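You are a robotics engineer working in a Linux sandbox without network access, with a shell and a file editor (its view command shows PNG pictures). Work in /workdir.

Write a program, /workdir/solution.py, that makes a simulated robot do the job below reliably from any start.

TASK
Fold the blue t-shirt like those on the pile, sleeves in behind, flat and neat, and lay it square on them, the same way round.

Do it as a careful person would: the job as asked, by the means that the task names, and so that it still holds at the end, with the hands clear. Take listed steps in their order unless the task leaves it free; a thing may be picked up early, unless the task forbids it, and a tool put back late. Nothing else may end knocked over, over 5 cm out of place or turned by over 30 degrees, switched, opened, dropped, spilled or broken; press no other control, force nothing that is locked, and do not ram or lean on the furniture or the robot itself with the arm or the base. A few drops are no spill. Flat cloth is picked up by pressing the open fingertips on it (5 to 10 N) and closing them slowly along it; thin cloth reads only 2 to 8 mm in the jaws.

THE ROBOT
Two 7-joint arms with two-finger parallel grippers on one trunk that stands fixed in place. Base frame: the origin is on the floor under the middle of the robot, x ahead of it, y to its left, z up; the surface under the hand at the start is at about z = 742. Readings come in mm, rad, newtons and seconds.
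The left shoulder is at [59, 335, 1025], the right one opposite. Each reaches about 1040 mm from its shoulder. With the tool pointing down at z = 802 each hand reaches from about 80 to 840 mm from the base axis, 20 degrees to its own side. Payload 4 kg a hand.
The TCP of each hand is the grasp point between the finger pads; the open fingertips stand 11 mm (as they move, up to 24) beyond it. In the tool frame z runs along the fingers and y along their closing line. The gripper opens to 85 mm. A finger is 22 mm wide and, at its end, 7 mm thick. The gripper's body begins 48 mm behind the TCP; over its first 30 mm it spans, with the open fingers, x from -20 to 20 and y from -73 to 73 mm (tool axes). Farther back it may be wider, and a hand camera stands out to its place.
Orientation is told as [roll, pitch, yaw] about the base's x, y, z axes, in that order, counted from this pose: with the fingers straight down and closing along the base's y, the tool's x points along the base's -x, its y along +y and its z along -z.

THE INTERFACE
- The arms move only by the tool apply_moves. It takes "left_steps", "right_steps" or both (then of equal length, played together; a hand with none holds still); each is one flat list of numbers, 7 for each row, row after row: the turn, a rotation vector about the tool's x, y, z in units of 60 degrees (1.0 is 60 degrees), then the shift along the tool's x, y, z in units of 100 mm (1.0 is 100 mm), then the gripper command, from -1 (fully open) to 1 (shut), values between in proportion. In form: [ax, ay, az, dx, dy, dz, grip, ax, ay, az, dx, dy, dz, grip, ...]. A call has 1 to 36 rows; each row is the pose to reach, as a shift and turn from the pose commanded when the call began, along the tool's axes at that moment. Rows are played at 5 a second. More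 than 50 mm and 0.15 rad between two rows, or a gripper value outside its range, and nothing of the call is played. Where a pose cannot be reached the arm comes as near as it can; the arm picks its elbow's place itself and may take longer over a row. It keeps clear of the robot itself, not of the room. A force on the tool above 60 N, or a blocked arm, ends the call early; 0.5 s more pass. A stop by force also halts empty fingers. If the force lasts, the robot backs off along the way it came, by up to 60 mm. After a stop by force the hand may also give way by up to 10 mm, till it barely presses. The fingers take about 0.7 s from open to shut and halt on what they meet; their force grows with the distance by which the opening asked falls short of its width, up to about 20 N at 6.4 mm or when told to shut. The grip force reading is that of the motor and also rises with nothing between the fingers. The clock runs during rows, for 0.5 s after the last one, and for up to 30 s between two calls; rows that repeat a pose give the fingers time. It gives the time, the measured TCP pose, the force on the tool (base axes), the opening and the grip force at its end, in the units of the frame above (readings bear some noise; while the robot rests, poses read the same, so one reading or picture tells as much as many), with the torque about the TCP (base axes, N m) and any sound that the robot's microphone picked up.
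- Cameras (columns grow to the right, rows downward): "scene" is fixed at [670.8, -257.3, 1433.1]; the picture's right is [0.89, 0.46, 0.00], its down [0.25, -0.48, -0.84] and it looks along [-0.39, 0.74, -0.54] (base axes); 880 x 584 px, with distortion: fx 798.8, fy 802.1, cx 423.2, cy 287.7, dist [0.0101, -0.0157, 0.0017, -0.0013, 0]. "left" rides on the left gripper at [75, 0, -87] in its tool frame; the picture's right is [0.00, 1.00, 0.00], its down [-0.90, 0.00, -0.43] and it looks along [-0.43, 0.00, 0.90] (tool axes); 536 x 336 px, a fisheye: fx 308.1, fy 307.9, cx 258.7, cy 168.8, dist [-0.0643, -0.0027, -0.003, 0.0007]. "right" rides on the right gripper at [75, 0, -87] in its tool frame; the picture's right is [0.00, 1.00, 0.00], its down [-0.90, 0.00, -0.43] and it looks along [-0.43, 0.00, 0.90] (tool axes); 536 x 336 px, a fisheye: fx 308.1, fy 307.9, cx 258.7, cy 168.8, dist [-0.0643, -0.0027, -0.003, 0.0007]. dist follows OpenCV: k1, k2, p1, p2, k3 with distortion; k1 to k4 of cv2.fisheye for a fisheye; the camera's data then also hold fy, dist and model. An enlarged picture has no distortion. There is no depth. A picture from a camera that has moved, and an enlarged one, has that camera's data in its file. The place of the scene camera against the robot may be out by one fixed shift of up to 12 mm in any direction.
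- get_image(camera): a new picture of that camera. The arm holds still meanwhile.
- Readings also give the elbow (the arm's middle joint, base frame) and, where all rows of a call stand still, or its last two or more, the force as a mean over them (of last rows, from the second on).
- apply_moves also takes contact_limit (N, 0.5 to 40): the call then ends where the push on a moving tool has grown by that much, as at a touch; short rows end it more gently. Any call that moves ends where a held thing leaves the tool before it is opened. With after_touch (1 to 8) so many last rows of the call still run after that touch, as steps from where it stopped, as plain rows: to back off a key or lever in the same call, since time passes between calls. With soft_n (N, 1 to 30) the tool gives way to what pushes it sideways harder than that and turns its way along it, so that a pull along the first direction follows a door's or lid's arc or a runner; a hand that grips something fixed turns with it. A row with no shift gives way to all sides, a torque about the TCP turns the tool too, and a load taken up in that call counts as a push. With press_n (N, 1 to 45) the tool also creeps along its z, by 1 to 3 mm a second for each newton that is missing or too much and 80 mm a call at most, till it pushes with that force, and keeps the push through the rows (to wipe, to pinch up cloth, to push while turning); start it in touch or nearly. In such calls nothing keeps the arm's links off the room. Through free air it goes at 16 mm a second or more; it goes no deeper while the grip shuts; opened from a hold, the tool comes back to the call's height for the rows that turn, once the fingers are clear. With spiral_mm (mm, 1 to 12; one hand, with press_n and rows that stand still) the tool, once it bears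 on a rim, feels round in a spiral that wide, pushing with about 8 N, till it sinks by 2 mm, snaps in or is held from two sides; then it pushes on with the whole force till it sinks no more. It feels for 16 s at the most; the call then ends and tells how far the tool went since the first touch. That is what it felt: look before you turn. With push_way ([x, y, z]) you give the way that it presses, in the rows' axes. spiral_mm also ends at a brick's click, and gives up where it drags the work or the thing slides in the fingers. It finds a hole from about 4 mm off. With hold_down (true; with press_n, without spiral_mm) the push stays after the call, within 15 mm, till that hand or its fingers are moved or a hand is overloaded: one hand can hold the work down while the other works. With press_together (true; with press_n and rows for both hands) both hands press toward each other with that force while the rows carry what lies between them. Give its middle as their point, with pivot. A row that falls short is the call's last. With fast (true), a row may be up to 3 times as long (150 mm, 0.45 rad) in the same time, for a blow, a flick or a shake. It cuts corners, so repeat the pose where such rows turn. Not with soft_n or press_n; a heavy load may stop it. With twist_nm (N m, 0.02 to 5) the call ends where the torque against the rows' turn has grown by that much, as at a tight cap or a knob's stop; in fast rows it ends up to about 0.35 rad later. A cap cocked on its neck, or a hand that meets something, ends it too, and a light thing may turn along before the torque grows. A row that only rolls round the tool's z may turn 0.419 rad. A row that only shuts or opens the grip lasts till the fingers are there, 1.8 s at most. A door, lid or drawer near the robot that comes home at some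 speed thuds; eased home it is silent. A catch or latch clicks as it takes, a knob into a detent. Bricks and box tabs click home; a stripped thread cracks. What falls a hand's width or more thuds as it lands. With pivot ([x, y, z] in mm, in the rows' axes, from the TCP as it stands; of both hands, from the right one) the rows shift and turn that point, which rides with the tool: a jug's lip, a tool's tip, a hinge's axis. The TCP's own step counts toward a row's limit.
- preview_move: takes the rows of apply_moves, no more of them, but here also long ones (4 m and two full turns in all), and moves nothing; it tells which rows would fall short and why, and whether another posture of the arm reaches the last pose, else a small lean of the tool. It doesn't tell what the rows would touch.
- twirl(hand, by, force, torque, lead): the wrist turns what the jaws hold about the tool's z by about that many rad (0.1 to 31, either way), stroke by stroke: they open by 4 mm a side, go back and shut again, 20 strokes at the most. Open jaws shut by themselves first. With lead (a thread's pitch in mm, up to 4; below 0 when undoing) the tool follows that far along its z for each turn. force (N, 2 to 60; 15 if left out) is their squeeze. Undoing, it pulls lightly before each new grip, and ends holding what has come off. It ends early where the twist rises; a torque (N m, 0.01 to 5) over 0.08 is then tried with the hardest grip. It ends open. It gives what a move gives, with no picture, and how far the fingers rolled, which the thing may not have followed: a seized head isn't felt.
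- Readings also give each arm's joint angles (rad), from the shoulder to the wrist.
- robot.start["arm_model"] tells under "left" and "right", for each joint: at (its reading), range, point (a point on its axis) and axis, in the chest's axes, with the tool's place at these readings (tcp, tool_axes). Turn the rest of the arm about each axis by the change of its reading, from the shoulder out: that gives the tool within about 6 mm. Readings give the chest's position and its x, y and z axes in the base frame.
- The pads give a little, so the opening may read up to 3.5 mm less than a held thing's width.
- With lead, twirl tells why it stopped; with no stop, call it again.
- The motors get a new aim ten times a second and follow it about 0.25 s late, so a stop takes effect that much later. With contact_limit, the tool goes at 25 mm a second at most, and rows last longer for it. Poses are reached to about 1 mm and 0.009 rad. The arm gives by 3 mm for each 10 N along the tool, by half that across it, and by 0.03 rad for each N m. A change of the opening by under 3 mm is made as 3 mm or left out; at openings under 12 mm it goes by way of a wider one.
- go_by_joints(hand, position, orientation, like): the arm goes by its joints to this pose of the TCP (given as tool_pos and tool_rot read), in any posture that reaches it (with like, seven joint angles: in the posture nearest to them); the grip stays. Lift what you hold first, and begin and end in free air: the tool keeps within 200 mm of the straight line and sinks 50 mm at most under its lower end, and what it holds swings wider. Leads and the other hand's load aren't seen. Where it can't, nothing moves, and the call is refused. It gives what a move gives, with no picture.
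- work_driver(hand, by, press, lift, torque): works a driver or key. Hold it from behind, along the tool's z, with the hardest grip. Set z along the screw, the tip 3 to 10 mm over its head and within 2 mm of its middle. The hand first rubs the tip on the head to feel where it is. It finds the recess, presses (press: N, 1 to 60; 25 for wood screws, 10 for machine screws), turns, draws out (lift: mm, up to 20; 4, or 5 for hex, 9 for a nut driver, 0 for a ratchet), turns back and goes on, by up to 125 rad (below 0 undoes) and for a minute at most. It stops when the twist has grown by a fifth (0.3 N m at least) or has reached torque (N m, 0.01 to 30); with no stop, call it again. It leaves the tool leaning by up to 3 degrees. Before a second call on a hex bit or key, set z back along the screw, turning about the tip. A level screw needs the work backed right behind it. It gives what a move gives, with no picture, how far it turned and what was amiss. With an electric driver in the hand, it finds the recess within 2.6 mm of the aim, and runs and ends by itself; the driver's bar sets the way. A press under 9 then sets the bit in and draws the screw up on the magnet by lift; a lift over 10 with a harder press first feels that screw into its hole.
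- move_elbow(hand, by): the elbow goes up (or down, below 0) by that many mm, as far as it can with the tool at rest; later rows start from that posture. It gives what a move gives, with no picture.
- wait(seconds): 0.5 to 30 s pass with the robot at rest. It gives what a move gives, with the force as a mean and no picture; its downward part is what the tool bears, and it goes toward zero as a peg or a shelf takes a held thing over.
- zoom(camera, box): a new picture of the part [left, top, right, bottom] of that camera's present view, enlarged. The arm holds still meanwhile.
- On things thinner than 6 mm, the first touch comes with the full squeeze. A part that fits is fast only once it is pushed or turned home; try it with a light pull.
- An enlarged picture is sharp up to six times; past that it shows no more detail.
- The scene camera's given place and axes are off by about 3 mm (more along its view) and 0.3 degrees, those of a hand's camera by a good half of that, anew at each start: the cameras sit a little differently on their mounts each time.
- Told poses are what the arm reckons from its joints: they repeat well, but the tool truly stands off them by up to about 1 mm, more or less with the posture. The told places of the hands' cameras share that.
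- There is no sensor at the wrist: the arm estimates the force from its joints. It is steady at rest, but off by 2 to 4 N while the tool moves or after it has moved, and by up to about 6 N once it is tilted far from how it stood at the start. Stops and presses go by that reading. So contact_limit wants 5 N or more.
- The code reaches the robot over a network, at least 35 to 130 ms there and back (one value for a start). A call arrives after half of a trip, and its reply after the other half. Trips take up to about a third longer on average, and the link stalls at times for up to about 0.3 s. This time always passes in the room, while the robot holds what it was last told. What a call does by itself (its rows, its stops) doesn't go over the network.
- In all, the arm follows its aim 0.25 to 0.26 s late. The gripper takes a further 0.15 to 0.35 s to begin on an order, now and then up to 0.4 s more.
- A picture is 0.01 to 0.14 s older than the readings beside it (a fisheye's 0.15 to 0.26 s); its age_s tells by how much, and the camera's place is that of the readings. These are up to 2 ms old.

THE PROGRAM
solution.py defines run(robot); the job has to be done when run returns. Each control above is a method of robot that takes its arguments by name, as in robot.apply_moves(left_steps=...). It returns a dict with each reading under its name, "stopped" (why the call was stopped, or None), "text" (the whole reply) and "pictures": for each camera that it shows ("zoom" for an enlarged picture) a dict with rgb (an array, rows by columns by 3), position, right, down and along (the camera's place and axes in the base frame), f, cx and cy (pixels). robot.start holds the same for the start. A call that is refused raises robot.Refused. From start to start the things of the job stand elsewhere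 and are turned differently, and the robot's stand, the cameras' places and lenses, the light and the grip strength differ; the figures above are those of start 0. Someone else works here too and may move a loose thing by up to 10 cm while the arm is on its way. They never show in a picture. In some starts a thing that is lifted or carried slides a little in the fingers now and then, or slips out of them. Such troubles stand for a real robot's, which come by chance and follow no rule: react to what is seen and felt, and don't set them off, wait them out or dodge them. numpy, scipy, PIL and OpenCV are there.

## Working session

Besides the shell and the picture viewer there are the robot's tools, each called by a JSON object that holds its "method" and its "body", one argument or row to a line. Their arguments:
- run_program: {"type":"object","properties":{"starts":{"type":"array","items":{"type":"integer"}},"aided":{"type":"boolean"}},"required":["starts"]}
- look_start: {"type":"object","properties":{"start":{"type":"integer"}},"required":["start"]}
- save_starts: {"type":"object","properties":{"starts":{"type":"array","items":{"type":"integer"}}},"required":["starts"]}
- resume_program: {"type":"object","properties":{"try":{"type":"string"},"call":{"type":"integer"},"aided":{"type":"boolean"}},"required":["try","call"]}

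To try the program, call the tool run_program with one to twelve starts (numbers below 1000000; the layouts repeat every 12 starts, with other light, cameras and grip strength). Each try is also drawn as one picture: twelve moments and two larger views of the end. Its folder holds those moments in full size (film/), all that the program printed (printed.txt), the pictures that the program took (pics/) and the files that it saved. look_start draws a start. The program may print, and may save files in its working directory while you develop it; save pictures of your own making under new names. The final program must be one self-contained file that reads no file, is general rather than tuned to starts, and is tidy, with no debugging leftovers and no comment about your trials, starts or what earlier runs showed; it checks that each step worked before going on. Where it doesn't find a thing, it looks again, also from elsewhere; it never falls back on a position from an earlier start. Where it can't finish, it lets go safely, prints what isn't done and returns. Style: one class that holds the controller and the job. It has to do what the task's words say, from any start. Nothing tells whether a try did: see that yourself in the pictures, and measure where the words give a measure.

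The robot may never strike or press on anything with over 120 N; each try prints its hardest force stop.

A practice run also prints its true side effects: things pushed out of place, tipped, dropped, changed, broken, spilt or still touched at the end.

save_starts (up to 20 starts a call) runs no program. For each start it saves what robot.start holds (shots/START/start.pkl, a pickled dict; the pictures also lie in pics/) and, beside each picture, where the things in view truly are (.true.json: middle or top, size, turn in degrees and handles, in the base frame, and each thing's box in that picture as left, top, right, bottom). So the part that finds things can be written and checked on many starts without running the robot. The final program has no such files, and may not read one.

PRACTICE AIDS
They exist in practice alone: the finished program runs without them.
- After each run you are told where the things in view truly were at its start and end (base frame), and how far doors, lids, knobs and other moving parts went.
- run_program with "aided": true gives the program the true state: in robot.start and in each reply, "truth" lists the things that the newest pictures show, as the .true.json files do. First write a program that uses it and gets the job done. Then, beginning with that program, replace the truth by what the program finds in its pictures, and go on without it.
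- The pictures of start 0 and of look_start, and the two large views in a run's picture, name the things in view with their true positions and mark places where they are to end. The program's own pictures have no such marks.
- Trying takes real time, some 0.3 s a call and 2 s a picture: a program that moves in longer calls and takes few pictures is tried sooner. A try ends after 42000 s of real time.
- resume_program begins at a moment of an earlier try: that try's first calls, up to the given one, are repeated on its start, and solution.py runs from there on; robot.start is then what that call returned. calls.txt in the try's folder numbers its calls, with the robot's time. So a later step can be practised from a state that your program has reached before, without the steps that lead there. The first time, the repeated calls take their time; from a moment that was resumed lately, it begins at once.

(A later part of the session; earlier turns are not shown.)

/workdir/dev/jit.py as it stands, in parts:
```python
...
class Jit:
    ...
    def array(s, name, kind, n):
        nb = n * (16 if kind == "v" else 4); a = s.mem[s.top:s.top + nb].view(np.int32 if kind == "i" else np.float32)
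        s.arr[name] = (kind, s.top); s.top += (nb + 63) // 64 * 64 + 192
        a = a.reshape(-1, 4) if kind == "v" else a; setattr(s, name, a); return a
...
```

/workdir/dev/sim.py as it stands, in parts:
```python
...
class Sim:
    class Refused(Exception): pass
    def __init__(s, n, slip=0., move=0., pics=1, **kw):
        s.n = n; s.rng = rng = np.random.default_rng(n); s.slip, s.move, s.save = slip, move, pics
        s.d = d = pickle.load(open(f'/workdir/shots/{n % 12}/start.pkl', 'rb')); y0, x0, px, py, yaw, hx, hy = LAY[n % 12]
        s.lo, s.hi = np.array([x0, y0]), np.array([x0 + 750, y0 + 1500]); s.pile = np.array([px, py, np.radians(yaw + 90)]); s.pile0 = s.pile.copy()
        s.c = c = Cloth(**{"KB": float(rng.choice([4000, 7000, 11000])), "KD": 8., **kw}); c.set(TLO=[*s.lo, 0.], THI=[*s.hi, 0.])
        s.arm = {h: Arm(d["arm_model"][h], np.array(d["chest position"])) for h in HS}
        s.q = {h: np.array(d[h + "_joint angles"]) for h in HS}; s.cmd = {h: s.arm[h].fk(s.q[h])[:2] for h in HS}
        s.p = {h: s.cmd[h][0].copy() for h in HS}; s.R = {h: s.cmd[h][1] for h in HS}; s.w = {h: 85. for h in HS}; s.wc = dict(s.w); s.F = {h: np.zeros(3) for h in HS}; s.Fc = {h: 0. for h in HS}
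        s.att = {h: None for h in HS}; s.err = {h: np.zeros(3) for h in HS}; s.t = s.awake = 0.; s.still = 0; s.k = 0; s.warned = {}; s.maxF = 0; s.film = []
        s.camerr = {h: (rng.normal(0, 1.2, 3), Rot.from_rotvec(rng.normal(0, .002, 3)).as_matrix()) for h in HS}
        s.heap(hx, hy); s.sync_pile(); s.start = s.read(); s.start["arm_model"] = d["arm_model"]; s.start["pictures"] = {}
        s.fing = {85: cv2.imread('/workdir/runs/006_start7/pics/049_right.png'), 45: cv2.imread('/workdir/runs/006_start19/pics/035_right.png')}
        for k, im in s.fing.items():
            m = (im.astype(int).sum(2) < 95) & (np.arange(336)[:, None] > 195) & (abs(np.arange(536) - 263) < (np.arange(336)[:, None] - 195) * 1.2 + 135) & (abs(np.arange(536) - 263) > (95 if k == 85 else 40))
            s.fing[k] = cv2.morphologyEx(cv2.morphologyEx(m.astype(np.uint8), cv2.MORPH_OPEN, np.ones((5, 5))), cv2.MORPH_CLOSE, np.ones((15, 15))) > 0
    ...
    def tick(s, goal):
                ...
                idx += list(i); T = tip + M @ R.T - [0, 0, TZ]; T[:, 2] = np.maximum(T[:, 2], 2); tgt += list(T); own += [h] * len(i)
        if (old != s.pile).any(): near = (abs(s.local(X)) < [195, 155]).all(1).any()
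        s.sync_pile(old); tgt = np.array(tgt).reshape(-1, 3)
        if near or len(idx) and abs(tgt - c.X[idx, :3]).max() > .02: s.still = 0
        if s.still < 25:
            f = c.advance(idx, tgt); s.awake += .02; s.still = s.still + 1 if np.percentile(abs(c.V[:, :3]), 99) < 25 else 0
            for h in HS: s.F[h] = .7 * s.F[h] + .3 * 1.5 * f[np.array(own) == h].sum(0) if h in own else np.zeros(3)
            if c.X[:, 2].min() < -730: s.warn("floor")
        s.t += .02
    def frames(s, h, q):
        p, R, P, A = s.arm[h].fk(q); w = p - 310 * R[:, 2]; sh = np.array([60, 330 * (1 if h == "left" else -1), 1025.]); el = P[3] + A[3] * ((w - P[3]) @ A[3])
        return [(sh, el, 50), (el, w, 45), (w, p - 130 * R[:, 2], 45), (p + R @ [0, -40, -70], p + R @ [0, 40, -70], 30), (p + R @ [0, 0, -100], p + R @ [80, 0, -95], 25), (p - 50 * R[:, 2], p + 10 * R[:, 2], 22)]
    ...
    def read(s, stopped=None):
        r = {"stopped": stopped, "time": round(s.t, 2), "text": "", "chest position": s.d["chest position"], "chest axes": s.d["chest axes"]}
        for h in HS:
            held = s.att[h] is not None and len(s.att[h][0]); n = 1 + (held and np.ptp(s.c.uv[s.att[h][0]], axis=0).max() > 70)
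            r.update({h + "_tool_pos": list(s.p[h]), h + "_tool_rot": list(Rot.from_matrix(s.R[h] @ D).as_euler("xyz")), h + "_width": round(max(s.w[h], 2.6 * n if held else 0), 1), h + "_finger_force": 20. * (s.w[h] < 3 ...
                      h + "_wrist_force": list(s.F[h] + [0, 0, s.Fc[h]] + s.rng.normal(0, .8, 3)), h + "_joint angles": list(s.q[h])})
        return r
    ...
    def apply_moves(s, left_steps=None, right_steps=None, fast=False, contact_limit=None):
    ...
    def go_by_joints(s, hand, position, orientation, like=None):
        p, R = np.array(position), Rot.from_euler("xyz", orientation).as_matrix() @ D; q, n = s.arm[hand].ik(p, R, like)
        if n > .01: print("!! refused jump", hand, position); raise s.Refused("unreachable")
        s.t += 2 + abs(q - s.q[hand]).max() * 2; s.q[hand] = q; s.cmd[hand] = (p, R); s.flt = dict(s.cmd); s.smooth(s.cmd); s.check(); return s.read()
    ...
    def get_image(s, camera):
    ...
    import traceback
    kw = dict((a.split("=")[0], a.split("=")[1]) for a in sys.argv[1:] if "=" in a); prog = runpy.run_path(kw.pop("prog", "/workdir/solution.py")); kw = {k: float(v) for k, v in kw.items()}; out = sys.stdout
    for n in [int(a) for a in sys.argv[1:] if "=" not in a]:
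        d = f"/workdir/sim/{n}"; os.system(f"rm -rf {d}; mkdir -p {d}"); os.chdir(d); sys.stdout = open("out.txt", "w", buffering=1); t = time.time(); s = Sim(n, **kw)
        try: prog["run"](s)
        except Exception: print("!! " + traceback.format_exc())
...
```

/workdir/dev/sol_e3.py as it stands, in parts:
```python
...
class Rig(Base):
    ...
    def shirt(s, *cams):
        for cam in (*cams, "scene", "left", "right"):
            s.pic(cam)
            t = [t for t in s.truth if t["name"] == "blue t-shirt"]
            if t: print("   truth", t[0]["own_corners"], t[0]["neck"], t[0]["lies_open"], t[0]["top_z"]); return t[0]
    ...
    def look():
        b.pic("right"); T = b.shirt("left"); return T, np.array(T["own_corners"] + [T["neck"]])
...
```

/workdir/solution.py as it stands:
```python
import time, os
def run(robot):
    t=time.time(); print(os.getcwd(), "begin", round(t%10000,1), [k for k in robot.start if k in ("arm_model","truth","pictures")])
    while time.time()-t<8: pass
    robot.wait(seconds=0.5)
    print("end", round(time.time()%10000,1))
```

View /workdir/v/a.png

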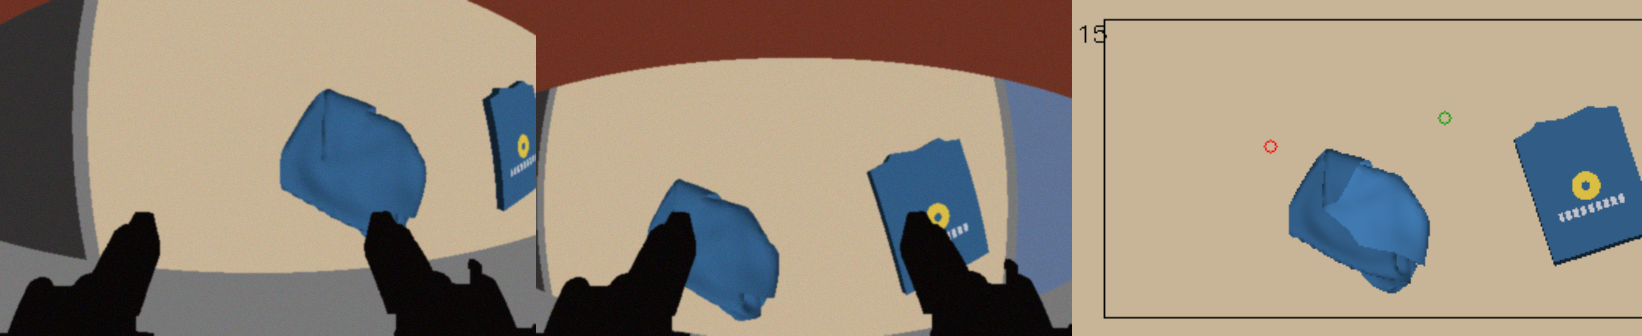

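```bash
cd /workdir; cat > dev/core.py <<'E'
"""Spreads the loose t-shirt, folds it like those on the pile and lays it on them.

Lengths are in mm and angles in degrees, in the base frame. A hand's pose is the vector
[x, y, z of the fingertips, heading of its camera side, lean towards x, lean towards y, gap].
"""
import cv2
import numpy as np
from scipy.ndimage import binary_fill_holes, map_coordinates
from scipy.optimize import minimize
from scipy.spatial.transform import Rotation

TABLE = 742.0
HANDS = ("left", "right")
SIDE = {"left": 1, "right": -1}
OTHER = {"left": "right", "right": "left"}
DOWN = np.diag([-1.0, 1.0, -1.0])
UPPER_ARM, FOREARM, HAND = 421.0, 314.0, 334.0
OPEN = 85.0

# The top view of the table: the place of its first cell and the size of a cell.
ORIGIN, CELL = np.array([100.0, -1400.0]), 2.5
GRID = ORIGIN + CELL * np.stack(np.mgrid[:440, :1120], -1)

# Half the outline of the spread shirt: from the hem towards the collar, and to one side.
HEM, ARMPIT, CUFF, SLEEVE, SHOULDER, COLLAR = np.array(
    [(0, 230), (372, 230), (385, 290), (536, 357), (595, 230), (640, 80)], float)
HALF = np.array([HEM, ARMPIT, CUFF, SLEEVE, SHOULDER, COLLAR, (620, 0)])
OUTLINE = np.vstack([HALF, HALF[-2::-1] * [1, -1]])


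def unit(v):
    return np.asarray(v, float) / (np.linalg.norm(v) + 1e-9)


def way(angle):
    return np.array([np.cos(np.radians(angle)), np.sin(np.radians(angle))])


def bearing(v):
    return np.degrees(np.arctan2(v[1], v[0]))


def wrap(angle, period=360):
    return (angle + period / 2) % period - period / 2


def axes(angle):
    """Rows: the direction `angle` and the one to its left."""
    return np.array([way(angle), way(angle + 90)])


def pose(xy=None, z=None, heading=None, lean=None, gap=None):
    """A pose in which whatever is left out stays as it was."""
    xy, lean = ((None, None) if v is None else v for v in (xy, lean))
    return np.array([*xy, z, heading, *lean, gap], float)


def finger_length(gap):
    """How far the fingertips stand beyond the TCP."""
    return np.sqrt(57.15 ** 2 - (gap / 2 - 5) ** 2) - 32.4


def disc(radius):
    size = 2 * round(radius / CELL) + 1
    return cv2.getStructuringElement(cv2.MORPH_ELLIPSE, (size, size))


def grown(mask, radius):
    change = cv2.dilate if radius > 0 else cv2.erode
    return change(mask.astype(np.uint8), disc(abs(radius))) > 0


def blobs(mask, least=2500):
    """The connected parts of a top view that cover `least` square mm, largest first."""
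    count, labels, stats, _ = cv2.connectedComponentsWithStats(mask.astype(np.uint8))
    order = sorted(range(1, count), key=lambda i: -stats[i, cv2.CC_STAT_AREA])
    return [labels == i for i in order if stats[i, cv2.CC_STAT_AREA] * CELL ** 2 > least]


def area(mask):
    return mask.sum() * CELL ** 2


def rim(mask):
    found, _ = cv2.findContours(mask.astype(np.uint8), cv2.RETR_EXTERNAL, cv2.CHAIN_APPROX_NONE)
    return ORIGIN + CELL * max(found, key=len)[:, 0, ::-1]


def drawn(polygon):
    cells = np.round((polygon - ORIGIN) / CELL)[:, ::-1].astype(np.int32)
    return cv2.fillPoly(np.zeros(GRID.shape[:2], np.uint8), [cells], 1) > 0


def box(centre, angle, size):
    return drawn(centre + np.array([(1, 1), (1, -1), (-1, -1), (-1, 1)]) * size / 2 @ axes(angle))


def rectangle(mask, about):
    """Centre, angle (within 45 degrees of `about`) and size of the rectangle round a shape."""
    points = rim(mask)
    angle = about + wrap(cv2.minAreaRect(points.astype(np.float32))[2] - about, 90)
    local = points @ axes(angle).T
    return (local.min(0) + local.max(0)) / 2 @ axes(angle), angle, np.ptp(local, axis=0)


def corner(mask, point):
    """Where to pinch the corner of a shape at `point`, and the bearing of its inside."""
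    points = GRID[mask]
    inward = unit(points[np.linalg.norm(points - point, axis=1) < 45].mean(0) - point)
    return point + 13 * inward, bearing(inward)


def top_view(picture, z):
    """A fisheye picture as seen from above at height z, and which cells of that it shows."""
    rgb = picture["rgb"]
    rays = np.dstack([GRID, np.full(GRID.shape[:2], z)]) - picture["position"]
    x, y, depth = (rays.astype(np.float32) @ np.float32(picture[k]) for k in ("right", "down", "along"))
    radius = np.hypot(x, y) + 1e-6
    angle = np.arctan2(radius, depth)
    scale = angle * np.polyval(np.float32([*picture["dist"][::-1], 1]), angle ** 2) / radius
    column = np.float32(np.where(angle < 1.2, picture["cx"] + picture["f"] * x * scale, -9))
    row = np.float32(picture["cy"] + picture["fy"] * y * scale)
    fingers = (rgb.max(2) < 70) & ~is_blue(rgb)
    fingers[:int(0.58 * len(rgb))] = False
    fingers = cv2.morphologyEx(fingers.astype(np.uint8), cv2.MORPH_OPEN, np.ones((5, 5)))
    fingers = cv2.morphologyEx(fingers, cv2.MORPH_CLOSE, np.ones((11, 11)))
    clear = 255 - 255 * cv2.dilate(fingers, np.ones((9, 9)))
    return (cv2.remap(rgb, column, row, cv2.INTER_LINEAR).astype(np.float32),
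            cv2.remap(clear, column, row, cv2.INTER_LINEAR) == 255)


def is_blue(rgb):
    red, _, blue = np.moveaxis(np.float32(rgb), -1, 0)
    return blue - red > 0.06 * (blue + red) + 4


def is_yellow(rgb):
    red, green, blue = np.moveaxis(rgb, -1, 0)
    return (blue < 0.55 * green) & (green > 0.7 * red) & (green > 70)


class Trouble(Exception):
    """A step did not work out; the job goes on from a fresh look."""


class Folder:
    def __init__(self, robot):
        self.robot = robot
        self.reading = robot.start
        chest = np.array(robot.start["chest position"])
        self.shoulder = {h: chest + [60, 330 * SIDE[h], 0] for h in HANDS}
        self.pose, self.frame = {}, {}
        self.table = np.ones(GRID.shape[:2], bool)
        self.near = 200.0
        self.middle = 0.0

    # ------------------------------------------------------------------ moving

    def reaches(self, hand, point, fingers):
        """Whether the arm can put its fingertips at `point` with the fingers in these directions."""
        wrist = point - HAND * fingers - self.shoulder[hand]
        span = np.linalg.norm(wrist, axis=-1)
        level = np.hypot(wrist[..., 0], wrist[..., 1])
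        bend = (span ** 2 + FOREARM ** 2 - UPPER_ARM ** 2) / (2 * span * FOREARM)
        rise = np.arctan2(wrist[..., 2], level) - np.arccos(np.clip(bend, -1, 1))
        outward = np.sum(wrist[..., :2] * fingers[..., :2], axis=-1) / level
        straight = np.cos(rise) * outward + np.sin(rise) * fingers[..., 2]
        return (span > 290) & (span < 712) & (level > 150) & (straight > -0.28)

    def lean_to_reach(self, hand, point, lean, towards, most=100):
        """The nearest lean to `lean`, changed in the direction `towards`, that reaches the point."""
        extra = np.array(sorted(np.arange(-45.0, most), key=abs))
        leans = lean + extra[:, None] * towards
        size = np.radians(np.linalg.norm(leans, axis=1))
        fingers = np.c_[np.radians(leans) * np.sinc(size / np.pi)[:, None], -np.cos(size)]
        good = self.reaches(hand, point, fingers)
        return leans[np.argmax(good)] if good.any() else None

    def outward(self, hand, xy):
        return unit(xy[:2] - self.shoulder[hand][:2])

    def tool_frame(self, hand, p):
        lean = self.lean_to_reach(hand, p[:3], p[4:6], self.outward(hand, p))
        if lean is None:
            raise Trouble(f"the {hand} hand cannot reach {np.round(p[:3])}")
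        turn = (Rotation.from_rotvec([lean[1], -lean[0], 0], degrees=True)
                * Rotation.from_euler("z", p[3] + 180, degrees=True)).as_matrix() @ DOWN
        return p[:3] - finger_length(p[6]) * turn[:, 2], turn

    def take_pose_from_reading(self, hand, gap):
        tcp = np.array(self.reading[hand + "_tool_pos"])
        turn = Rotation.from_euler("xyz", self.reading[hand + "_tool_rot"]).as_matrix() @ DOWN
        lean = unit(turn[:2, 2]) * np.degrees(np.arccos(np.clip(-turn[2, 2], -1, 1)))
        upright = Rotation.from_rotvec([-lean[1], lean[0], 0], degrees=True).as_matrix() @ turn
        out = bearing(self.outward(hand, tcp))
        heading = out + wrap(bearing(upright[:, 0]) - out)
        self.frame[hand] = tcp, turn
        self.pose[hand] = np.array([*(tcp + finger_length(gap) * turn[:, 2]), heading, *lean, gap])

    def rows_for(self, start, end, speed, least):
        """Tool frames and gaps, at even times, along the straight way between poses."""
        def at(share):
            poses = {h: start[h] + share * (end[h] - start[h]) for h in start}
            return {h: (*self.tool_frame(h, p), p[6]) for h, p in poses.items()}

        shares = np.linspace(0, 1, 13)
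        samples = [at(share) for share in shares]
        effort = np.cumsum([0] + [
            max(max(np.linalg.norm(a[h][0] - b[h][0]) / speed,
                    Rotation.from_matrix(a[h][1].T @ b[h][1]).magnitude() / 1.1, 1e-3) for h in a)
            for a, b in zip(samples, samples[1:])])
        count = max(least, int(np.ceil(5 * effort[-1] - 0.1)))
        return [at(s) for s in np.interp(np.arange(1, count + 1) / count * effort[-1], effort, shares)]

    def move(self, *legs, speed=400.0, **options):
        """Plays legs, each {hand: pose} with an optional "speed" and least number of "rows".

        Returns whether all of it was played.
        """
        now = {h: self.pose[h] for h in HANDS if any(h in leg for leg in legs)}
        rows = []
        for leg in legs:
            goal = {h: np.where(np.isnan(leg.get(h, pose())), p, leg.get(h, p)) for h, p in now.items()}
            rows += self.rows_for(now, goal, leg.get("speed", speed), leg.get("rows", 1))
            now = goal
        for first in range(0, len(rows), 36):
            steps = dict(options)
            for hand in now:
                tcps, turns, gaps = map(np.array, zip(*(row[hand] for row in rows[first:first + 36])))
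                tcp, turn = self.frame[hand]
                turned = Rotation.from_matrix([np.eye(3), *(turn.T @ turns)])
                if (np.linalg.norm(np.diff([tcp, *tcps], axis=0), axis=1).max() > 49
                        or (turned[:-1].inv() * turned[1:]).magnitude().max() > 0.145):
                    steps["fast"] = True
                steps[hand + "_steps"] = np.c_[turned[1:].as_rotvec(degrees=True) / 60, (tcps - tcp) @ turn / 100,
                                               np.clip(1 - 2 * gaps / OPEN, -1, 1)].ravel().tolist()
                self.frame[hand] = tcps[-1], turns[-1]
            self.reading = self.robot.apply_moves(**steps)
            if self.reading["stopped"] or any("reach" in key for key in self.reading):
                for hand in now:
                    self.take_pose_from_reading(hand, rows[first][hand][2])
                return False
        self.pose.update(now)
        return True

    def carry(self, hands, *legs, **options):
        """A move in which these hands must keep hold of the cloth."""
        if not self.move(*legs, **options):
            raise Trouble("a move with the shirt in hand was cut short")
        if not all(self.holds(h) for h in hands):
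            raise Trouble("the shirt slipped out of the fingers")

    def holds(self, hand):
        return self.reading[hand + "_width"] > 0.7

    def lookout(self, hand, y=None):
        """The pose from which a hand surveys the table; between them the two see all of its depth."""
        y = self.middle + 200 * SIDE[hand] if y is None else y
        x, z, lean = (390, 1270, 17) if hand == "left" else (450, 1330, 31)
        return pose((x + self.near / 2, y), z, 0, (lean, 0), OPEN)

    def take_up_posture(self, hand):
        """Goes by the joints to the lookout, with the elbow up and the wrist in mid range."""
        tcp, turn = self.tool_frame(hand, self.lookout(hand))
        self.reading = self.robot.go_by_joints(
            hand=hand, position=tcp.tolist(), like=[0.25, 0.2, 0.0, 0.9, 0.0, 1.7, 0.0],
            orientation=Rotation.from_matrix(turn @ DOWN).as_euler("xyz").tolist())
        self.take_pose_from_reading(hand, self.reading[hand + "_width"])

    def touching_pose(self, hand, xy, heading, z=TABLE, free=False, turn=0.0):
        """A pose with both fingertips on a level surface, closing across `heading`.

        With `free` the heading may give way to the reach. `turn` is what the hand will turn by later.
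        """
        out = bearing(self.outward(hand, xy))
        off = wrap(heading + turn / 2 - out, 180) - turn / 2
        best = None
        for share in (1.0, 0.7, 0.4, 0.0) if free else (1.0,):
            heading = out + share * off
            lean = self.lean_to_reach(hand, np.array([*xy, z + 15]), np.zeros(2), way(heading), most=50)
            if lean is not None:
                cost = np.linalg.norm(lean) + 0.4 * (1 - share) * abs(off)
                if best is None or cost < best[0]:
                    best = cost, pose(xy, z + 11 * np.sin(np.radians(np.linalg.norm(lean))), heading, lean)
        return None if best is None else best[1]

    def pinch(self, places, gap=40.0, over=70.0):
        """Presses the open fingertips on the cloth at these poses and shuts them along it."""
        if any(p is None for p in places.values()):
            raise Trouble("the cloth is out of reach")
        low = {h: p[2] - 0.5 for h, p in places.items()}
        self.move({h: pose(p[:2], p[2] + over, p[3], p[4:6], gap) for h, p in places.items()},
                  {**{h: pose(z=z + 9) for h, z in low.items()}, "speed": 250},
                  {**{h: pose(z=z) for h, z in low.items()}, "rows": 2})
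        for _ in range(5):
            push = {h: self.reading[h + "_wrist_force"][2] for h in places}
            wrong = {h: f for h, f in push.items() if not 4 < f < 15}
            if not wrong:
                break
            self.move({h: pose(z=self.pose[h][2] + np.clip(0.3 * (f - 8), -2, 8)) for h, f in wrong.items()})
        self.move({h: pose(gap=gap / 2) for h in places}, {h: pose(gap=0) for h in places},
                  {**{h: pose(z=self.pose[h][2] + 10) for h in places}, "rows": 2})
        if not all(self.holds(h) for h in places):
            raise Trouble("a pinch came up empty")

    def let_go(self, hands, away=(0, 0)):
        """Opens the fingers, brushes by `away` over the pinched ridge and goes to the lookouts."""
        self.move({h: pose(gap=26) for h in hands},
                  {**{h: pose(self.pose[h][:2] + away, self.pose[h][2] + 2) for h in hands}, "speed": 100},
                  {h: pose(z=max(self.pose[h][2], TABLE + 150)) for h in hands},
                  {h: self.lookout(h) for h in HANDS})

    # ------------------------------------------------------------------ seeing

    def picture(self, hand):
        return self.robot.get_image(camera=hand)["pictures"][hand]

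    def cloth_in(self, pictures, z=TABLE + 3):
        """The cells that every picture which shows them shows as cloth, and those showing the print."""
        views = [top_view(p, z) for p in pictures]
        ring = np.any([seen & is_yellow(rgb) for rgb, seen in views], axis=0)
        cloth = np.any([seen for _, seen in views], axis=0) & self.table
        for rgb, seen in views:
            cloth &= is_blue(rgb) | ~seen
        cloth = grown(grown(cloth, -3), 3)
        ring &= grown(cloth, 30)
        cloth = binary_fill_holes(grown(grown(cloth | grown(grown(ring, -4), 4), 8), -8))
        return cloth, ring & cloth

    def find_table(self, pictures):
        """The table is the large plain surface ahead; its sides are taken to run along x and y."""
        views = [top_view(p, TABLE) for p in pictures]
        ahead = box((550, 0), 0, (350, 400))
        plain = np.zeros_like(ahead)
        for rgb, seen in views:
            tint = rgb / (rgb.sum(2, keepdims=True) + 1)
            sample = ahead & seen & ~is_blue(rgb)
            plain |= (seen & (np.abs(tint - np.median(tint[sample], axis=0)).sum(2) < 0.07)
                      & (rgb.sum(2) > 0.5 * np.median(rgb[sample].sum(1))))
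        top = blobs(grown(grown(plain, -15), 15))[0]
        rows, columns = (np.flatnonzero(n > 0.3 * n.max()) for n in (top.sum(1), top.sum(0)))
        (self.near, self.right), (self.far, self.left) = GRID[rows[0], columns[0]], GRID[rows[-1], columns[-1]]
        self.table = np.zeros_like(top)
        self.table[:rows[-1], columns[0] - 4:columns[-1] + 5] = True

    def find_pile(self, pictures):
        """Of the blue things on the table, the pile is the most rectangular."""
        cloth, _ = self.cloth_in(pictures, TABLE + 35)
        found = [(area(b) / np.prod(rectangle(b, 0)[2]), b) for b in blobs(cloth, 40000)]
        if len(found) < 2:
            raise Trouble("the shirt and the pile are not both in view")
        self.pile, self.pile_angle, self.size = rectangle(max(found, key=lambda f: f[0])[1], 0)
        self.top = TABLE + 35

    def pile_hand(self):
        return "left" if self.pile[1] > self.middle else "right"

    def over_pile(self, hand, shift=0.0):
        """A picture from straight above the pile."""
        x = np.clip(self.pile[0] + 20, 470, 600)
        self.move({hand: pose((x, self.pile[1] + shift), 1310, 0, (21 + (self.pile[0] + 20 - x) / 12, 0), OPEN)})
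        return self.picture(hand)

    def pile_shape(self, pictures):
        cloth, ring = self.cloth_in(pictures, self.top)
        expected = box(self.pile, self.pile_angle, self.size)
        found = blobs(cloth & grown(expected, 130), 40000)
        if not found:
            raise Trouble("the pile is not where it was")
        shape = max(found, key=lambda b: (b & expected).sum())
        return shape, ring & shape

    def measure_pile(self, hand):
        """Height, size, place and way round of the pile, from two views of it."""
        pictures = [self.over_pile(hand, shift) for shift in (-90, 90)]
        inside = grown(self.pile_shape(pictures)[0], -25)

        def mismatch(z):
            (a, seen_a), (b, seen_b) = (top_view(p, z) for p in pictures)
            return np.abs(a - b)[inside & seen_a & seen_b].mean()

        heights = TABLE + np.arange(10, 100, 10)
        rough = min(heights, key=mismatch)
        self.top = min(rough + np.arange(-6, 7, 3), key=mismatch)
        shape, ring = self.pile_shape(pictures)
        self.pile, self.pile_angle, self.size = rectangle(shape, self.pile_angle)
        self.pile_ring = (GRID[ring].mean(0) - self.pile) @ axes(self.pile_angle).T

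    def locate_pile(self, hand):
        self.pile, self.pile_angle, _ = rectangle(self.pile_shape([self.over_pile(hand)])[0], self.pile_angle)

    def see_shirt(self, hands=HANDS):
        """The loose shirt's shape on the table, and its print."""
        cloth, ring = self.cloth_in([self.picture(h) for h in hands])
        found = blobs(cloth & ~box(self.pile, self.pile_angle, self.size + 50))
        if not found:
            raise Trouble("the shirt is not in view")
        return found[0], ring & found[0]

    def fit_outline(self, shape):
        """Lays the shirt's outline on a shape: middle of the hem, bearing of the collar, share covered."""
        points = rim(shape)[::4]
        centre, own_centre = points.mean(0), np.array([650.0, 0.0])
        model = drawn(OUTLINE + own_centre - (340, 0)).astype(np.uint8)
        beyond = CELL * (cv2.distanceTransform(1 - model, cv2.DIST_L2, 5) - cv2.distanceTransform(model, cv2.DIST_L2, 5))

        def cost(p):
            cells = ((points - p[:2]) @ axes(p[2] / 5).T + own_centre - ORIGIN) / CELL
            d = map_coordinates(beyond, cells.T, order=1, mode="nearest")
            return np.mean(np.log1p((d / 12) ** 2) + np.maximum(d - 10, 0) / 12)

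        def refine(p, rounds):
            simplex = np.vstack([p, p + 25 * np.eye(3)])
            return minimize(cost, p, method="Nelder-Mead",
                            options={"initial_simplex": simplex, "maxiter": rounds, "xatol": 0.5, "fatol": 1e-3})

        rough = sorted((refine(np.array([*centre, 5.0 * a]), 25) for a in range(0, 360, 20)), key=lambda r: r.fun)
        best = min((refine(r.x, 100) for r in rough[:4]), key=lambda r: r.fun).x
        hem, angle = best[:2] - 340 * way(best[2] / 5), wrap(best[2] / 5)
        placed = drawn(hem + OUTLINE @ axes(angle))
        return hem, angle, (placed & shape).sum() / (placed | shape).sum()

    # ------------------------------------------------------------------ making room

    def lay_start(self, pile, angle, hand):
        """Where a hand holds the folded shirt when its collar comes down on the pile."""
        return np.array([*(pile + np.array([self.size[0] / 2, SIDE[hand] * self.size[1] / 2]) @ axes(angle)),
                         self.top + self.size[0]])

    def within_reach(self, pile, angle):
        return all(np.linalg.norm(self.lay_start(pile, angle, h) - self.shoulder[h]) < 945 for h in HANDS)

    def plan_room(self):
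        """Chooses where to fold, where the pile waits meanwhile and where it takes the shirt."""
        plans = []
        home = (self.pile, self.pile_angle)
        spots = [home] + [(np.array([x, y]), 0.0) for y in np.arange(self.right + 180, self.left - 179, 20)
                          for x in (self.pile[0], max(self.near + 210, 440))]
        for middle in np.arange(max(self.right + 345, -260), min(self.left - 345, 260) + 1, 10):
            for pile, angle in spots:
                half = np.abs(axes(angle)[:, 1]) @ self.size / 2
                if abs(pile[1] - middle) > 335 + half and self.within_reach(pile, angle):
                    shift = np.abs(pile - self.pile)
                    room = min(abs(pile[1] - middle) - half, 440)
                    plans.append((shift.sum() + 150 * np.count_nonzero(shift) + 0.3 * abs(middle) - 0.8 * room,
                                  middle, pile, angle))
        if not plans:
            raise Trouble("there is no room to spread the shirt")
        _, self.middle, *self.station = min(plans, key=lambda p: p[0])
        self.home = home

    def push_pile(self, goal, angle, close=15.0):
        """Slides the pile to a place by pushing its sides with the open fingers."""
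        for _ in range(5):
            missing = (goal - self.pile) @ axes(angle).T
            if np.abs(missing).max() < close and abs(self.pile_angle - angle) < 12:
                return
            hand = "left" if self.pile[1] + goal[1] > 0 else "right"
            k = int(np.argmax(np.abs(missing)))
            along = axes(angle)[k] * np.sign(missing[k])
            skew = np.radians(abs(self.pile_angle - angle))
            start = self.pile - along * (self.size[k] / 2 / np.cos(skew) + 46 * np.tan(skew) + 35)
            end = self.pile + along * (abs(missing[k]) - self.size[k] / 2 - 10)
            touch = self.touching_pose(hand, start, bearing(along))
            if touch is None:
                raise Trouble("the pile is out of reach")
            lean = touch[4:6] if touch[4:6].any() else 12 * along
            self.move({hand: pose(start, self.top + 110, touch[3], lean, OPEN)}, {hand: pose(z=self.top + 40)})
            if self.move({hand: pose(z=TABLE + 10)}, contact_limit=10):
                self.move({hand: pose(end), "speed": 120}, {hand: pose(end - 25 * along), "speed": 120})
                self.pile, self.pile_angle = self.pile + along * abs(missing[k]), angle
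            self.move({hand: pose(z=self.top + 150)})
            self.locate_pile(hand)
        raise Trouble("the pile does not slide into place")

    # ------------------------------------------------------------------ spreading

    def take_lowest(self, hand, y):
        """Hangs the shirt from one hand, trails its lowest corner onto the table at y and takes it."""
        side, other, x = SIDE[hand], OTHER[hand], 520 + (self.near - 180) / 3
        self.carry([hand], {hand: pose(z=TABLE + 300)},
                   {hand: pose((x, y), TABLE + 810, lean=(0, 0)), other: self.lookout(other, y - side * 430)},
                   {"rows": 2},
                   {hand: pose((x, y + side * 370), TABLE + 460), other: self.lookout(other, y - side * 60)})
        cloth, _ = self.cloth_in([self.picture(other)])
        found = blobs(cloth & box((x, y + side * 100), 0, (500, 500)) & ~box(self.pile, self.pile_angle, self.size + 30))
        if not found:
            raise Trouble("the hanging shirt's end is not in view")
        points = rim(found[0])
        self.pinch({other: self.touching_pose(other, *corner(found[0], points[np.argmin(side * points[:, 1])]), free=True)})

    def hand_over(self, hand):
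        """The other hand has the shirt as well; this one lowers its part and lets go."""
        self.carry([OTHER[hand]], {hand: pose(z=TABLE + 250), OTHER[hand]: pose(z=TABLE + 250)}, {hand: pose(gap=OPEN)},
                   {hand: self.lookout(hand, self.pose[hand][1] + SIDE[hand] * 100), OTHER[hand]: pose(z=TABLE + 450)})

    def take_pair(self, first, second, free=True, **options):
        """Pinches two places, each (xy, heading), one with each hand; returns them by hand."""
        if first[0][1] < second[0][1]:
            first, second = second, first
        turn = wrap(90 - bearing(first[0] - second[0]))
        places = dict(zip(HANDS, (first, second)))
        self.pinch({h: self.touching_pose(h, *p, free=free, turn=turn) for h, p in places.items()}, **options)
        return places

    def abreast(self, centre, z, width, angle=0.0):
        """A leg that holds the shirt's edge across the direction `angle` without twisting it."""
        turn = wrap(angle + 90 - bearing(self.pose["left"][:2] - self.pose["right"][:2]))
        return {h: pose(centre + SIDE[h] * width / 2 * way(angle + 90), z, self.pose[h][3] + turn, (0, 0)) for h in HANDS}

    def span(self):
        return np.linalg.norm(self.pose["left"][:3] - self.pose["right"][:3])

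    def lay_out(self, width, length, end):
        """Hangs the shirt from both hands and lays it on the table, towards the robot as far as x = end."""
        start = min(end + length + 50, 900, self.far - 60)
        y = self.middle
        self.carry(HANDS, self.abreast((start - 150, y), TABLE + 0.7 * length, width - 30),
                   {**self.abreast((start, y), TABLE + length + 30, width), "speed": 300}, {"rows": 2})
        self.carry(HANDS, self.abreast((end + 40, y), TABLE + 50, width),
                   {**self.abreast((end, y), TABLE + 10, width), "speed": 200}, speed=350)

    def shake_out(self, shape):
        """Finds two of the shirt's own corners by letting it hang, and lays it out from them."""
        points = rim(shape)
        centre = points.mean(0)
        hand = "left" if centre[1] > self.middle else "right"
        effort = np.linalg.norm(points - self.shoulder[hand][:2], axis=1)
        worth = np.linalg.norm(points - centre, axis=1) - np.maximum(np.abs(effort - 520) - 170, 0)
        self.pinch({hand: self.touching_pose(hand, *corner(shape, points[np.argmax(worth)]), free=True)}, over=170)
        if np.abs(self.pile - self.station[0]).max() > 60:
            edge = self.right if hand == "left" else self.left
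            self.take_lowest(hand, (edge + self.pile[1] - SIDE[hand] * self.size[1] / 2) / 2)
            self.hand_over(hand)
            self.carry([OTHER[hand]], {OTHER[hand]: pose((520, edge + SIDE[hand] * 110), TABLE + 750)})
            self.locate_pile(hand)
            self.push_pile(*self.station)
        else:
            self.take_lowest(hand, self.middle - SIDE[hand] * 70)
            self.hand_over(hand)
        self.take_lowest(OTHER[hand], self.middle + SIDE[hand] * 70)
        self.lay_out(660, 560, max(self.near + 50, 290))
        self.let_go(HANDS)

    def side_corners(self, shape, hem, angle, side):
        """The hem corner and the sleeve tip on one side of the fitted outline, and how far they are off."""
        points, found, off = rim(shape), [], 0.0
        for own, outwards in ((HEM, (-0.7, 0.7)), (SLEEVE, (0.4, 0.9))):
            place = hem + own * [1, side] @ axes(angle)
            distance = np.linalg.norm(points - place, axis=1)
            best = np.argmax(points @ (np.multiply(outwards, [1, side]) @ axes(angle)) - 0.3 * distance)
            found.append(corner(shape, points[best]))
            off += distance[best]
        return found, off

    def fold_line(self, shape, hem, angle, offset):
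        """Where a line along the shirt, `offset` from its middle, meets the hem and the shoulder."""
        local = (GRID[shape] - hem) @ axes(angle).T
        along = local[np.abs(local[:, 1] - offset) < 12, 0]
        return [hem + np.array([d, offset]) @ axes(angle) for d in (along.min() + 12, along.max() - 12)]

    def spread(self):
        """Lays the shirt out again and again until it lies flat, face up and sideways."""
        shape, ring = self.see_shirt()
        guesses = 9
        for _ in range(12):
            hem, angle, fit = self.fit_outline(shape)
            near_side = 1 if way(angle + 90)[0] < 0 else -1
            if fit > 0.72:
                ends = self.fold_line(shape, hem, angle, near_side * 140)
                whole = np.linalg.norm(ends[0] - ends[1]) > 575
                if fit > 0.85 and whole and area(ring) > 1500 and abs(way(angle)[0]) < 0.6:
                    return shape, hem, angle, near_side
                sides = {s: self.side_corners(shape, hem, angle, s) for s in (1, -1)}
                side = min(sides, key=lambda s: sides[s][1] + 150 * (s == near_side) * abs(way(angle)[1]))
                self.take_pair(*sides[side][0])
                self.lay_out(max(self.span(), 515), 690, max(self.near + 30, 230))
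                self.let_go(HANDS)
            elif guesses < 2 and area(shape) > 110000:
                guesses += 1
                points = rim(shape)
                apex = points[np.argmax(points[:, 0])]
                ends = [points[np.argmax(s * points[:, 1] - 0.7 * points[:, 0])] for s in (1, -1)]
                self.take_pair(corner(shape, apex), corner(shape, min(ends, key=lambda p: np.linalg.norm(p - apex))))
                self.lay_out(min(self.span(), 540), 690, max(self.near + 30, 230))
                self.let_go(HANDS)
            else:
                guesses = 0
                self.shake_out(shape)
            shape, ring = self.see_shirt()
        raise Trouble("the shirt does not come to lie flat")

    # ------------------------------------------------------------------ folding

    def tuck_near_side(self, shape, hem, angle, side):
        """Hangs the shirt from its near fold line and lays it down on the side that hangs in front."""
        ends = self.fold_line(shape, hem, angle, side * (self.size[1] / 2 + 5))
        self.take_pair((ends[0], angle), (ends[1], angle), free=False, gap=32)
        self.lay_out(self.span() + 5, 510, np.clip(self.near + 200, 390, 420))
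        self.let_go(HANDS, away=(-30, 0))

    def tuck_far_side(self):
        """Raises the far fold line like a page, so that the side hangs behind it, and lays it back."""
        shape, ring = self.see_shirt()
        points = rim(shape)
        edge = points[(points[:, 0] < np.percentile(points[:, 0], 3) + 40) & (np.abs(points[:, 1] - self.middle) < 250)]
        slope, x = np.polyfit(edge[:, 1] - self.middle, edge[:, 0], 1)
        angle = bearing((slope, 1))
        ends = self.fold_line(shape, np.array([x, self.middle]), angle, -(self.size[1] + 5))
        self.take_pair((ends[0], angle), (ends[1], angle), free=False, gap=32)
        centre, across, width = np.mean(ends, axis=0), way(angle - 90), self.span() + 5
        self.carry(HANDS, self.abreast(centre - 215 * across, TABLE + 232, width, angle - 90), {"rows": 3},
                   self.abreast(centre - 35 * across, TABLE + 48, width, angle - 90),
                   {**self.abreast(centre - 8 * across, TABLE + 14, width, angle - 90), "speed": 120}, speed=220)
        self.let_go(HANDS, away=30 * across)

    def lay_on_pile(self):
        """Takes the strip where it is to be folded across, so that the hem hangs behind, and lays it down."""
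        shape, ring = self.see_shirt()
        centre, angle, size = rectangle(shape, 90)
        if (GRID[ring].mean(0) - centre) @ way(angle) < 0:
            angle -= 180
        length = self.size[0] + 15
        fold = centre + (size[0] / 2 - length) * way(angle)
        ends = self.fold_line(shape, fold, angle + 90, 0)
        self.locate_pile(self.pile_hand())
        self.move({h: self.lookout(h) for h in HANDS})
        self.pinch({h: self.touching_pose(h, p, angle + 90, turn=self.pile_angle - angle)
                    for h, p in zip(HANDS, ends[::-1])}, gap=36)
        width, along = self.span() + 2, way(self.pile_angle)
        end = self.pile - (self.size[0] / 2 - 8) * along
        self.carry(HANDS, self.abreast(fold + 0.6 * length * way(angle), TABLE + 0.9 * length, width, angle),
                   {h: pose(z=self.top + length + 25) for h in HANDS}, speed=250)
        self.carry(HANDS, self.abreast(end + (length + 5) * along, self.top + length + 20, width, self.pile_angle),
                   {"rows": 5}, speed=200)
        self.carry(HANDS, self.abreast(end + 40 * along, self.top + 50, width, self.pile_angle),
                   {**self.abreast(end, self.top + 18, width, self.pile_angle), "speed": 100}, speed=200)
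        self.let_go(HANDS, away=-30 * along)

    # ------------------------------------------------------------------ the job

    def run(self):
        for hand in HANDS:
            self.take_up_posture(hand)
        pictures = [self.picture(h) for h in HANDS]
        self.find_table(pictures)
        self.find_pile(pictures)
        shape, _ = self.see_shirt()
        hand = "left" if self.pile[1] > 0 else "right"
        self.move({OTHER[hand]: self.lookout(OTHER[hand], -SIDE[hand] * 400)})
        self.measure_pile(hand)
        self.plan_room()
        if not (shape & box(*self.station, self.size + 60)).any() or np.abs(self.station[0] - self.pile).max() < 1:
            self.push_pile(*self.station)
        self.move({h: self.lookout(h) for h in HANDS})
        for _ in range(5):
            try:
                self.tuck_near_side(*self.spread())
                self.tuck_far_side()
                self.lay_on_pile()
                self.push_pile(*self.home, close=25)
                return
            except Trouble as trouble:
                print(trouble)
                self.let_go(HANDS)


def run(robot):
    Folder(robot).run()
E
cat > dev/hooks.py <<'E'


# ---- development log
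import time as _time, builtins as _b
_log = open("log.txt", "w", buffering=1); _t0 = _time.time(); _n = [0]
def _p(self, *a): _b.print(f"[{_time.time()-_t0:.0f} t={self.reading['time']:.1f}]", *a, file=_log)
def _r(v):
    if isinstance(v, np.ndarray) and v.size > 20: return "mask"
    if isinstance(v, dict): return {k[0]: _r(x) for k, x in v.items()} if "rgb" not in v else "pic"
    if isinstance(v, (tuple, list)): return [_r(x) for x in v]
    if isinstance(v, np.ndarray): return [int(x) for x in v.ravel() if x == x]
    return round(float(v), 2) if isinstance(v, (float, np.floating)) else v
def _wrap(name, after=None):
    f = getattr(Folder, name)
    def g(self, *a, **k):
        if after is None: _p(self, ">", name, *_r(a))
        try: out = f(self, *a, **k)
        except Trouble as e: _p(self, "TROUBLE in", name, e); raise
        if after: after(self, out, *a, **k)
        return out
    setattr(Folder, name, g)
def _mv(self, out, *a, **k):
    L = self.reading
    _p(self, "  mv", *(f"{h[0]}{_r(self.pose[h])} F{L[h+'_wrist_force'][1]:.0f},{L[h+'_wrist_force'][2]:.0f} w{L[h+'_width']}" for h in HANDS if any(h in l for l in a)), "" if out else ("CUT", L["stopped"], [v for k, v in L.items() if "reach" in k]), L.get("sound", ""))
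_last = {}
def _pic(self, out, h): _last[h] = out
def _save(self, shape, polys=(), hands=HANDS):
    vs = [top_view(_last[h], TABLE + 3) for h in hands]; w = [s[..., None] * (1e3 if i == 0 else 1.) for i, (v, s) in enumerate(vs)]
    im = (sum(v * x for (v, s), x in zip(vs, w)) / (sum(w) + 1e-6)).astype(np.uint8)[..., ::-1].copy()
    for P, c in ((rim(shape), (0, 0, 255)), *((p, (0, 255, 0)) for p in polys)): cv2.polylines(im, [np.round((P - ORIGIN) / CELL)[:, ::-1].astype(np.int32)], True, c, 1)
    c = int((self.middle - ORIGIN[1]) / CELL); r = int((self.near - 40 - ORIGIN[0]) / CELL); im = im[r:r + 320, c - 200:c + 200][::-1, ::-1].copy()
    cv2.putText(im, f"{self.reading['time']:.0f}", (2, 14), 0, .5, (0, 0, 255)); cv2.imwrite(f"top_{_n[0]:02d}.png", im)
def _see(self, out, *a): _n[0] += 1; _p(self, "see", _n[0], "area", int(area(out[0]) / 1000), "ring", int(area(out[1]))); _save(self, out[0])
def _fit(self, out, shape, *a): _p(self, "fit", *_r(out)); _save(self, shape, [out[0] + OUTLINE @ axes(out[1])])
def _pl(self, out, *a, **k): _p(self, "pile", *_r((self.pile, self.pile_angle, self.size, self.top)))
def _plan(self, out): _p(self, "plan", *_r((self.near, self.far, self.right, self.left, self.middle, self.station)))
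for _k in "pinch take_lowest shake_out lay_out tuck_near_side tuck_far_side lay_on_pile push_pile".split(): _wrap(_k)
for _k, _f in dict(move=_mv, picture=_pic, see_shirt=_see, fit_outline=_fit, find_pile=_pl, measure_pile=_pl, locate_pile=_pl, plan_room=_plan).items(): _wrap(_k, _f)
E
cat > mk <<'E'
#!/bin/bash
cat /workdir/dev/core.py /workdir/dev/hooks.py > /workdir/dev/prog.py
E
cat > loc <<'E'
#!/bin/bash
# loc "starts" [k=v...]: local runs on 2 cores
/workdir/mk; S=$1; shift; export OMP_NUM_THREADS=1 OPENBLAS_NUM_THREADS=1; cp /workdir/dev/prog.py /tmp/prog$$.py
echo $S | tr ' ' '\n' | xargs -P2 -I{} python3 /workdir/dev/sim.py {} prog=/tmp/prog$$.py "$@"
E
chmod +x mk loc; ./loc "7 8"; cat sim/7/out.txt; grep -v " mv " sim/7/log.txt | cut -c1-150
```

```text
RESULT 7 bad t=578 awake=563 over(near,far,right,left)=[-166, 63, -317, 319] neck=[193, 326] up=0.25 top=76 pile=0/0 maxF=22 KB=11000 wall=225 warn: ['arms close'] 
RESULT 8 bad t=1554 awake=1534 over(near,far,right,left)=[69, 192, -533, 736] neck=[-181, 739] up=0.00 top=47 pile=0/0 maxF=24 KB=11000 wall=566 warn: ['arms close'] 
!! 37.5 arms close [-18.   4.   4.] [array([ 580., -153.,  989.]), array([ 521., -250., 1040.])]
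!! 137.0 arms close [8. 4. 3.] [array([ 575., -140.,  990.]), array([ 521., -250., 1040.])]
!! 237.5 arms close [-16.   4.   3.] [array([ 461., -124.,  992.]), array([ 521., -250., 1038.])]
the shirt does not come to lie flat
!! 351.3 arms close [24.  1.  1.] [array([ 328., -268., 1103.]), array([ 536., -174., 1339.])]
!! 425.3 arms close [-33.   4.   4.] [array([ 521.,  350., 1040.]), array([497., 287., 989.])]
!! 512.6 arms close [18.  1.  3.] [array([ 516., -160.,  831.]), array([ 520., -250., 1181.])]
the hanging shirt's end is not in view
the hanging shirt's end is not in view
the hanging shirt's end is not in view
!! 568.1 arms close [-17.   2.   4.] [array([ 521.,  350., 1040.]), array([506., 257., 989.])]
the hanging shirt's end is not in view
RESULT 7 bad t=578 awake=563 over(near,far,right,left)=[-166, 63, -317, 319] neck=[193, 326] up=0.25 top=76 pile=0/0 maxF=22 KB=11000grep: sim/7/log.txt: No such file or directory
```

```bash
cd /workdir; rm -f log.txt; python3 - <<'E'
s=open('dev/sim.py').read()
s=s.replace('prog = runpy.run_path(kw.pop("prog", "/workdir/solution.py"))','prog = kw.pop("prog", "/workdir/solution.py")').replace('try: prog["run"](s)','try: runpy.run_path(prog)["run"](s)')
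s=s.replace("        s.t += .02\n","        s.t += .02\n        if s.t > s.limit: raise TimeoutError\n").replace("pics=1, **kw):","pics=1, limit=400., **kw):\n        s.limit = limit")
open('dev/sim.py','w').write(s)
E
ls sim/7
```

```text
film0.png
film1.png
film2.png
film3.png
film4.png
out.txt
top_01.png
top_02.png
top_03.png
top_04.png
top_05.png
top_06.png
top_07.png
top_08.png
top_09.png
top_10.png
top_11.png
top_12.png
top_13.png
top_14.png
top_15.png
top_16.png
top_17.png
top_18.png
top_19.png
top_20.png
top_21.png
top_22.png
```

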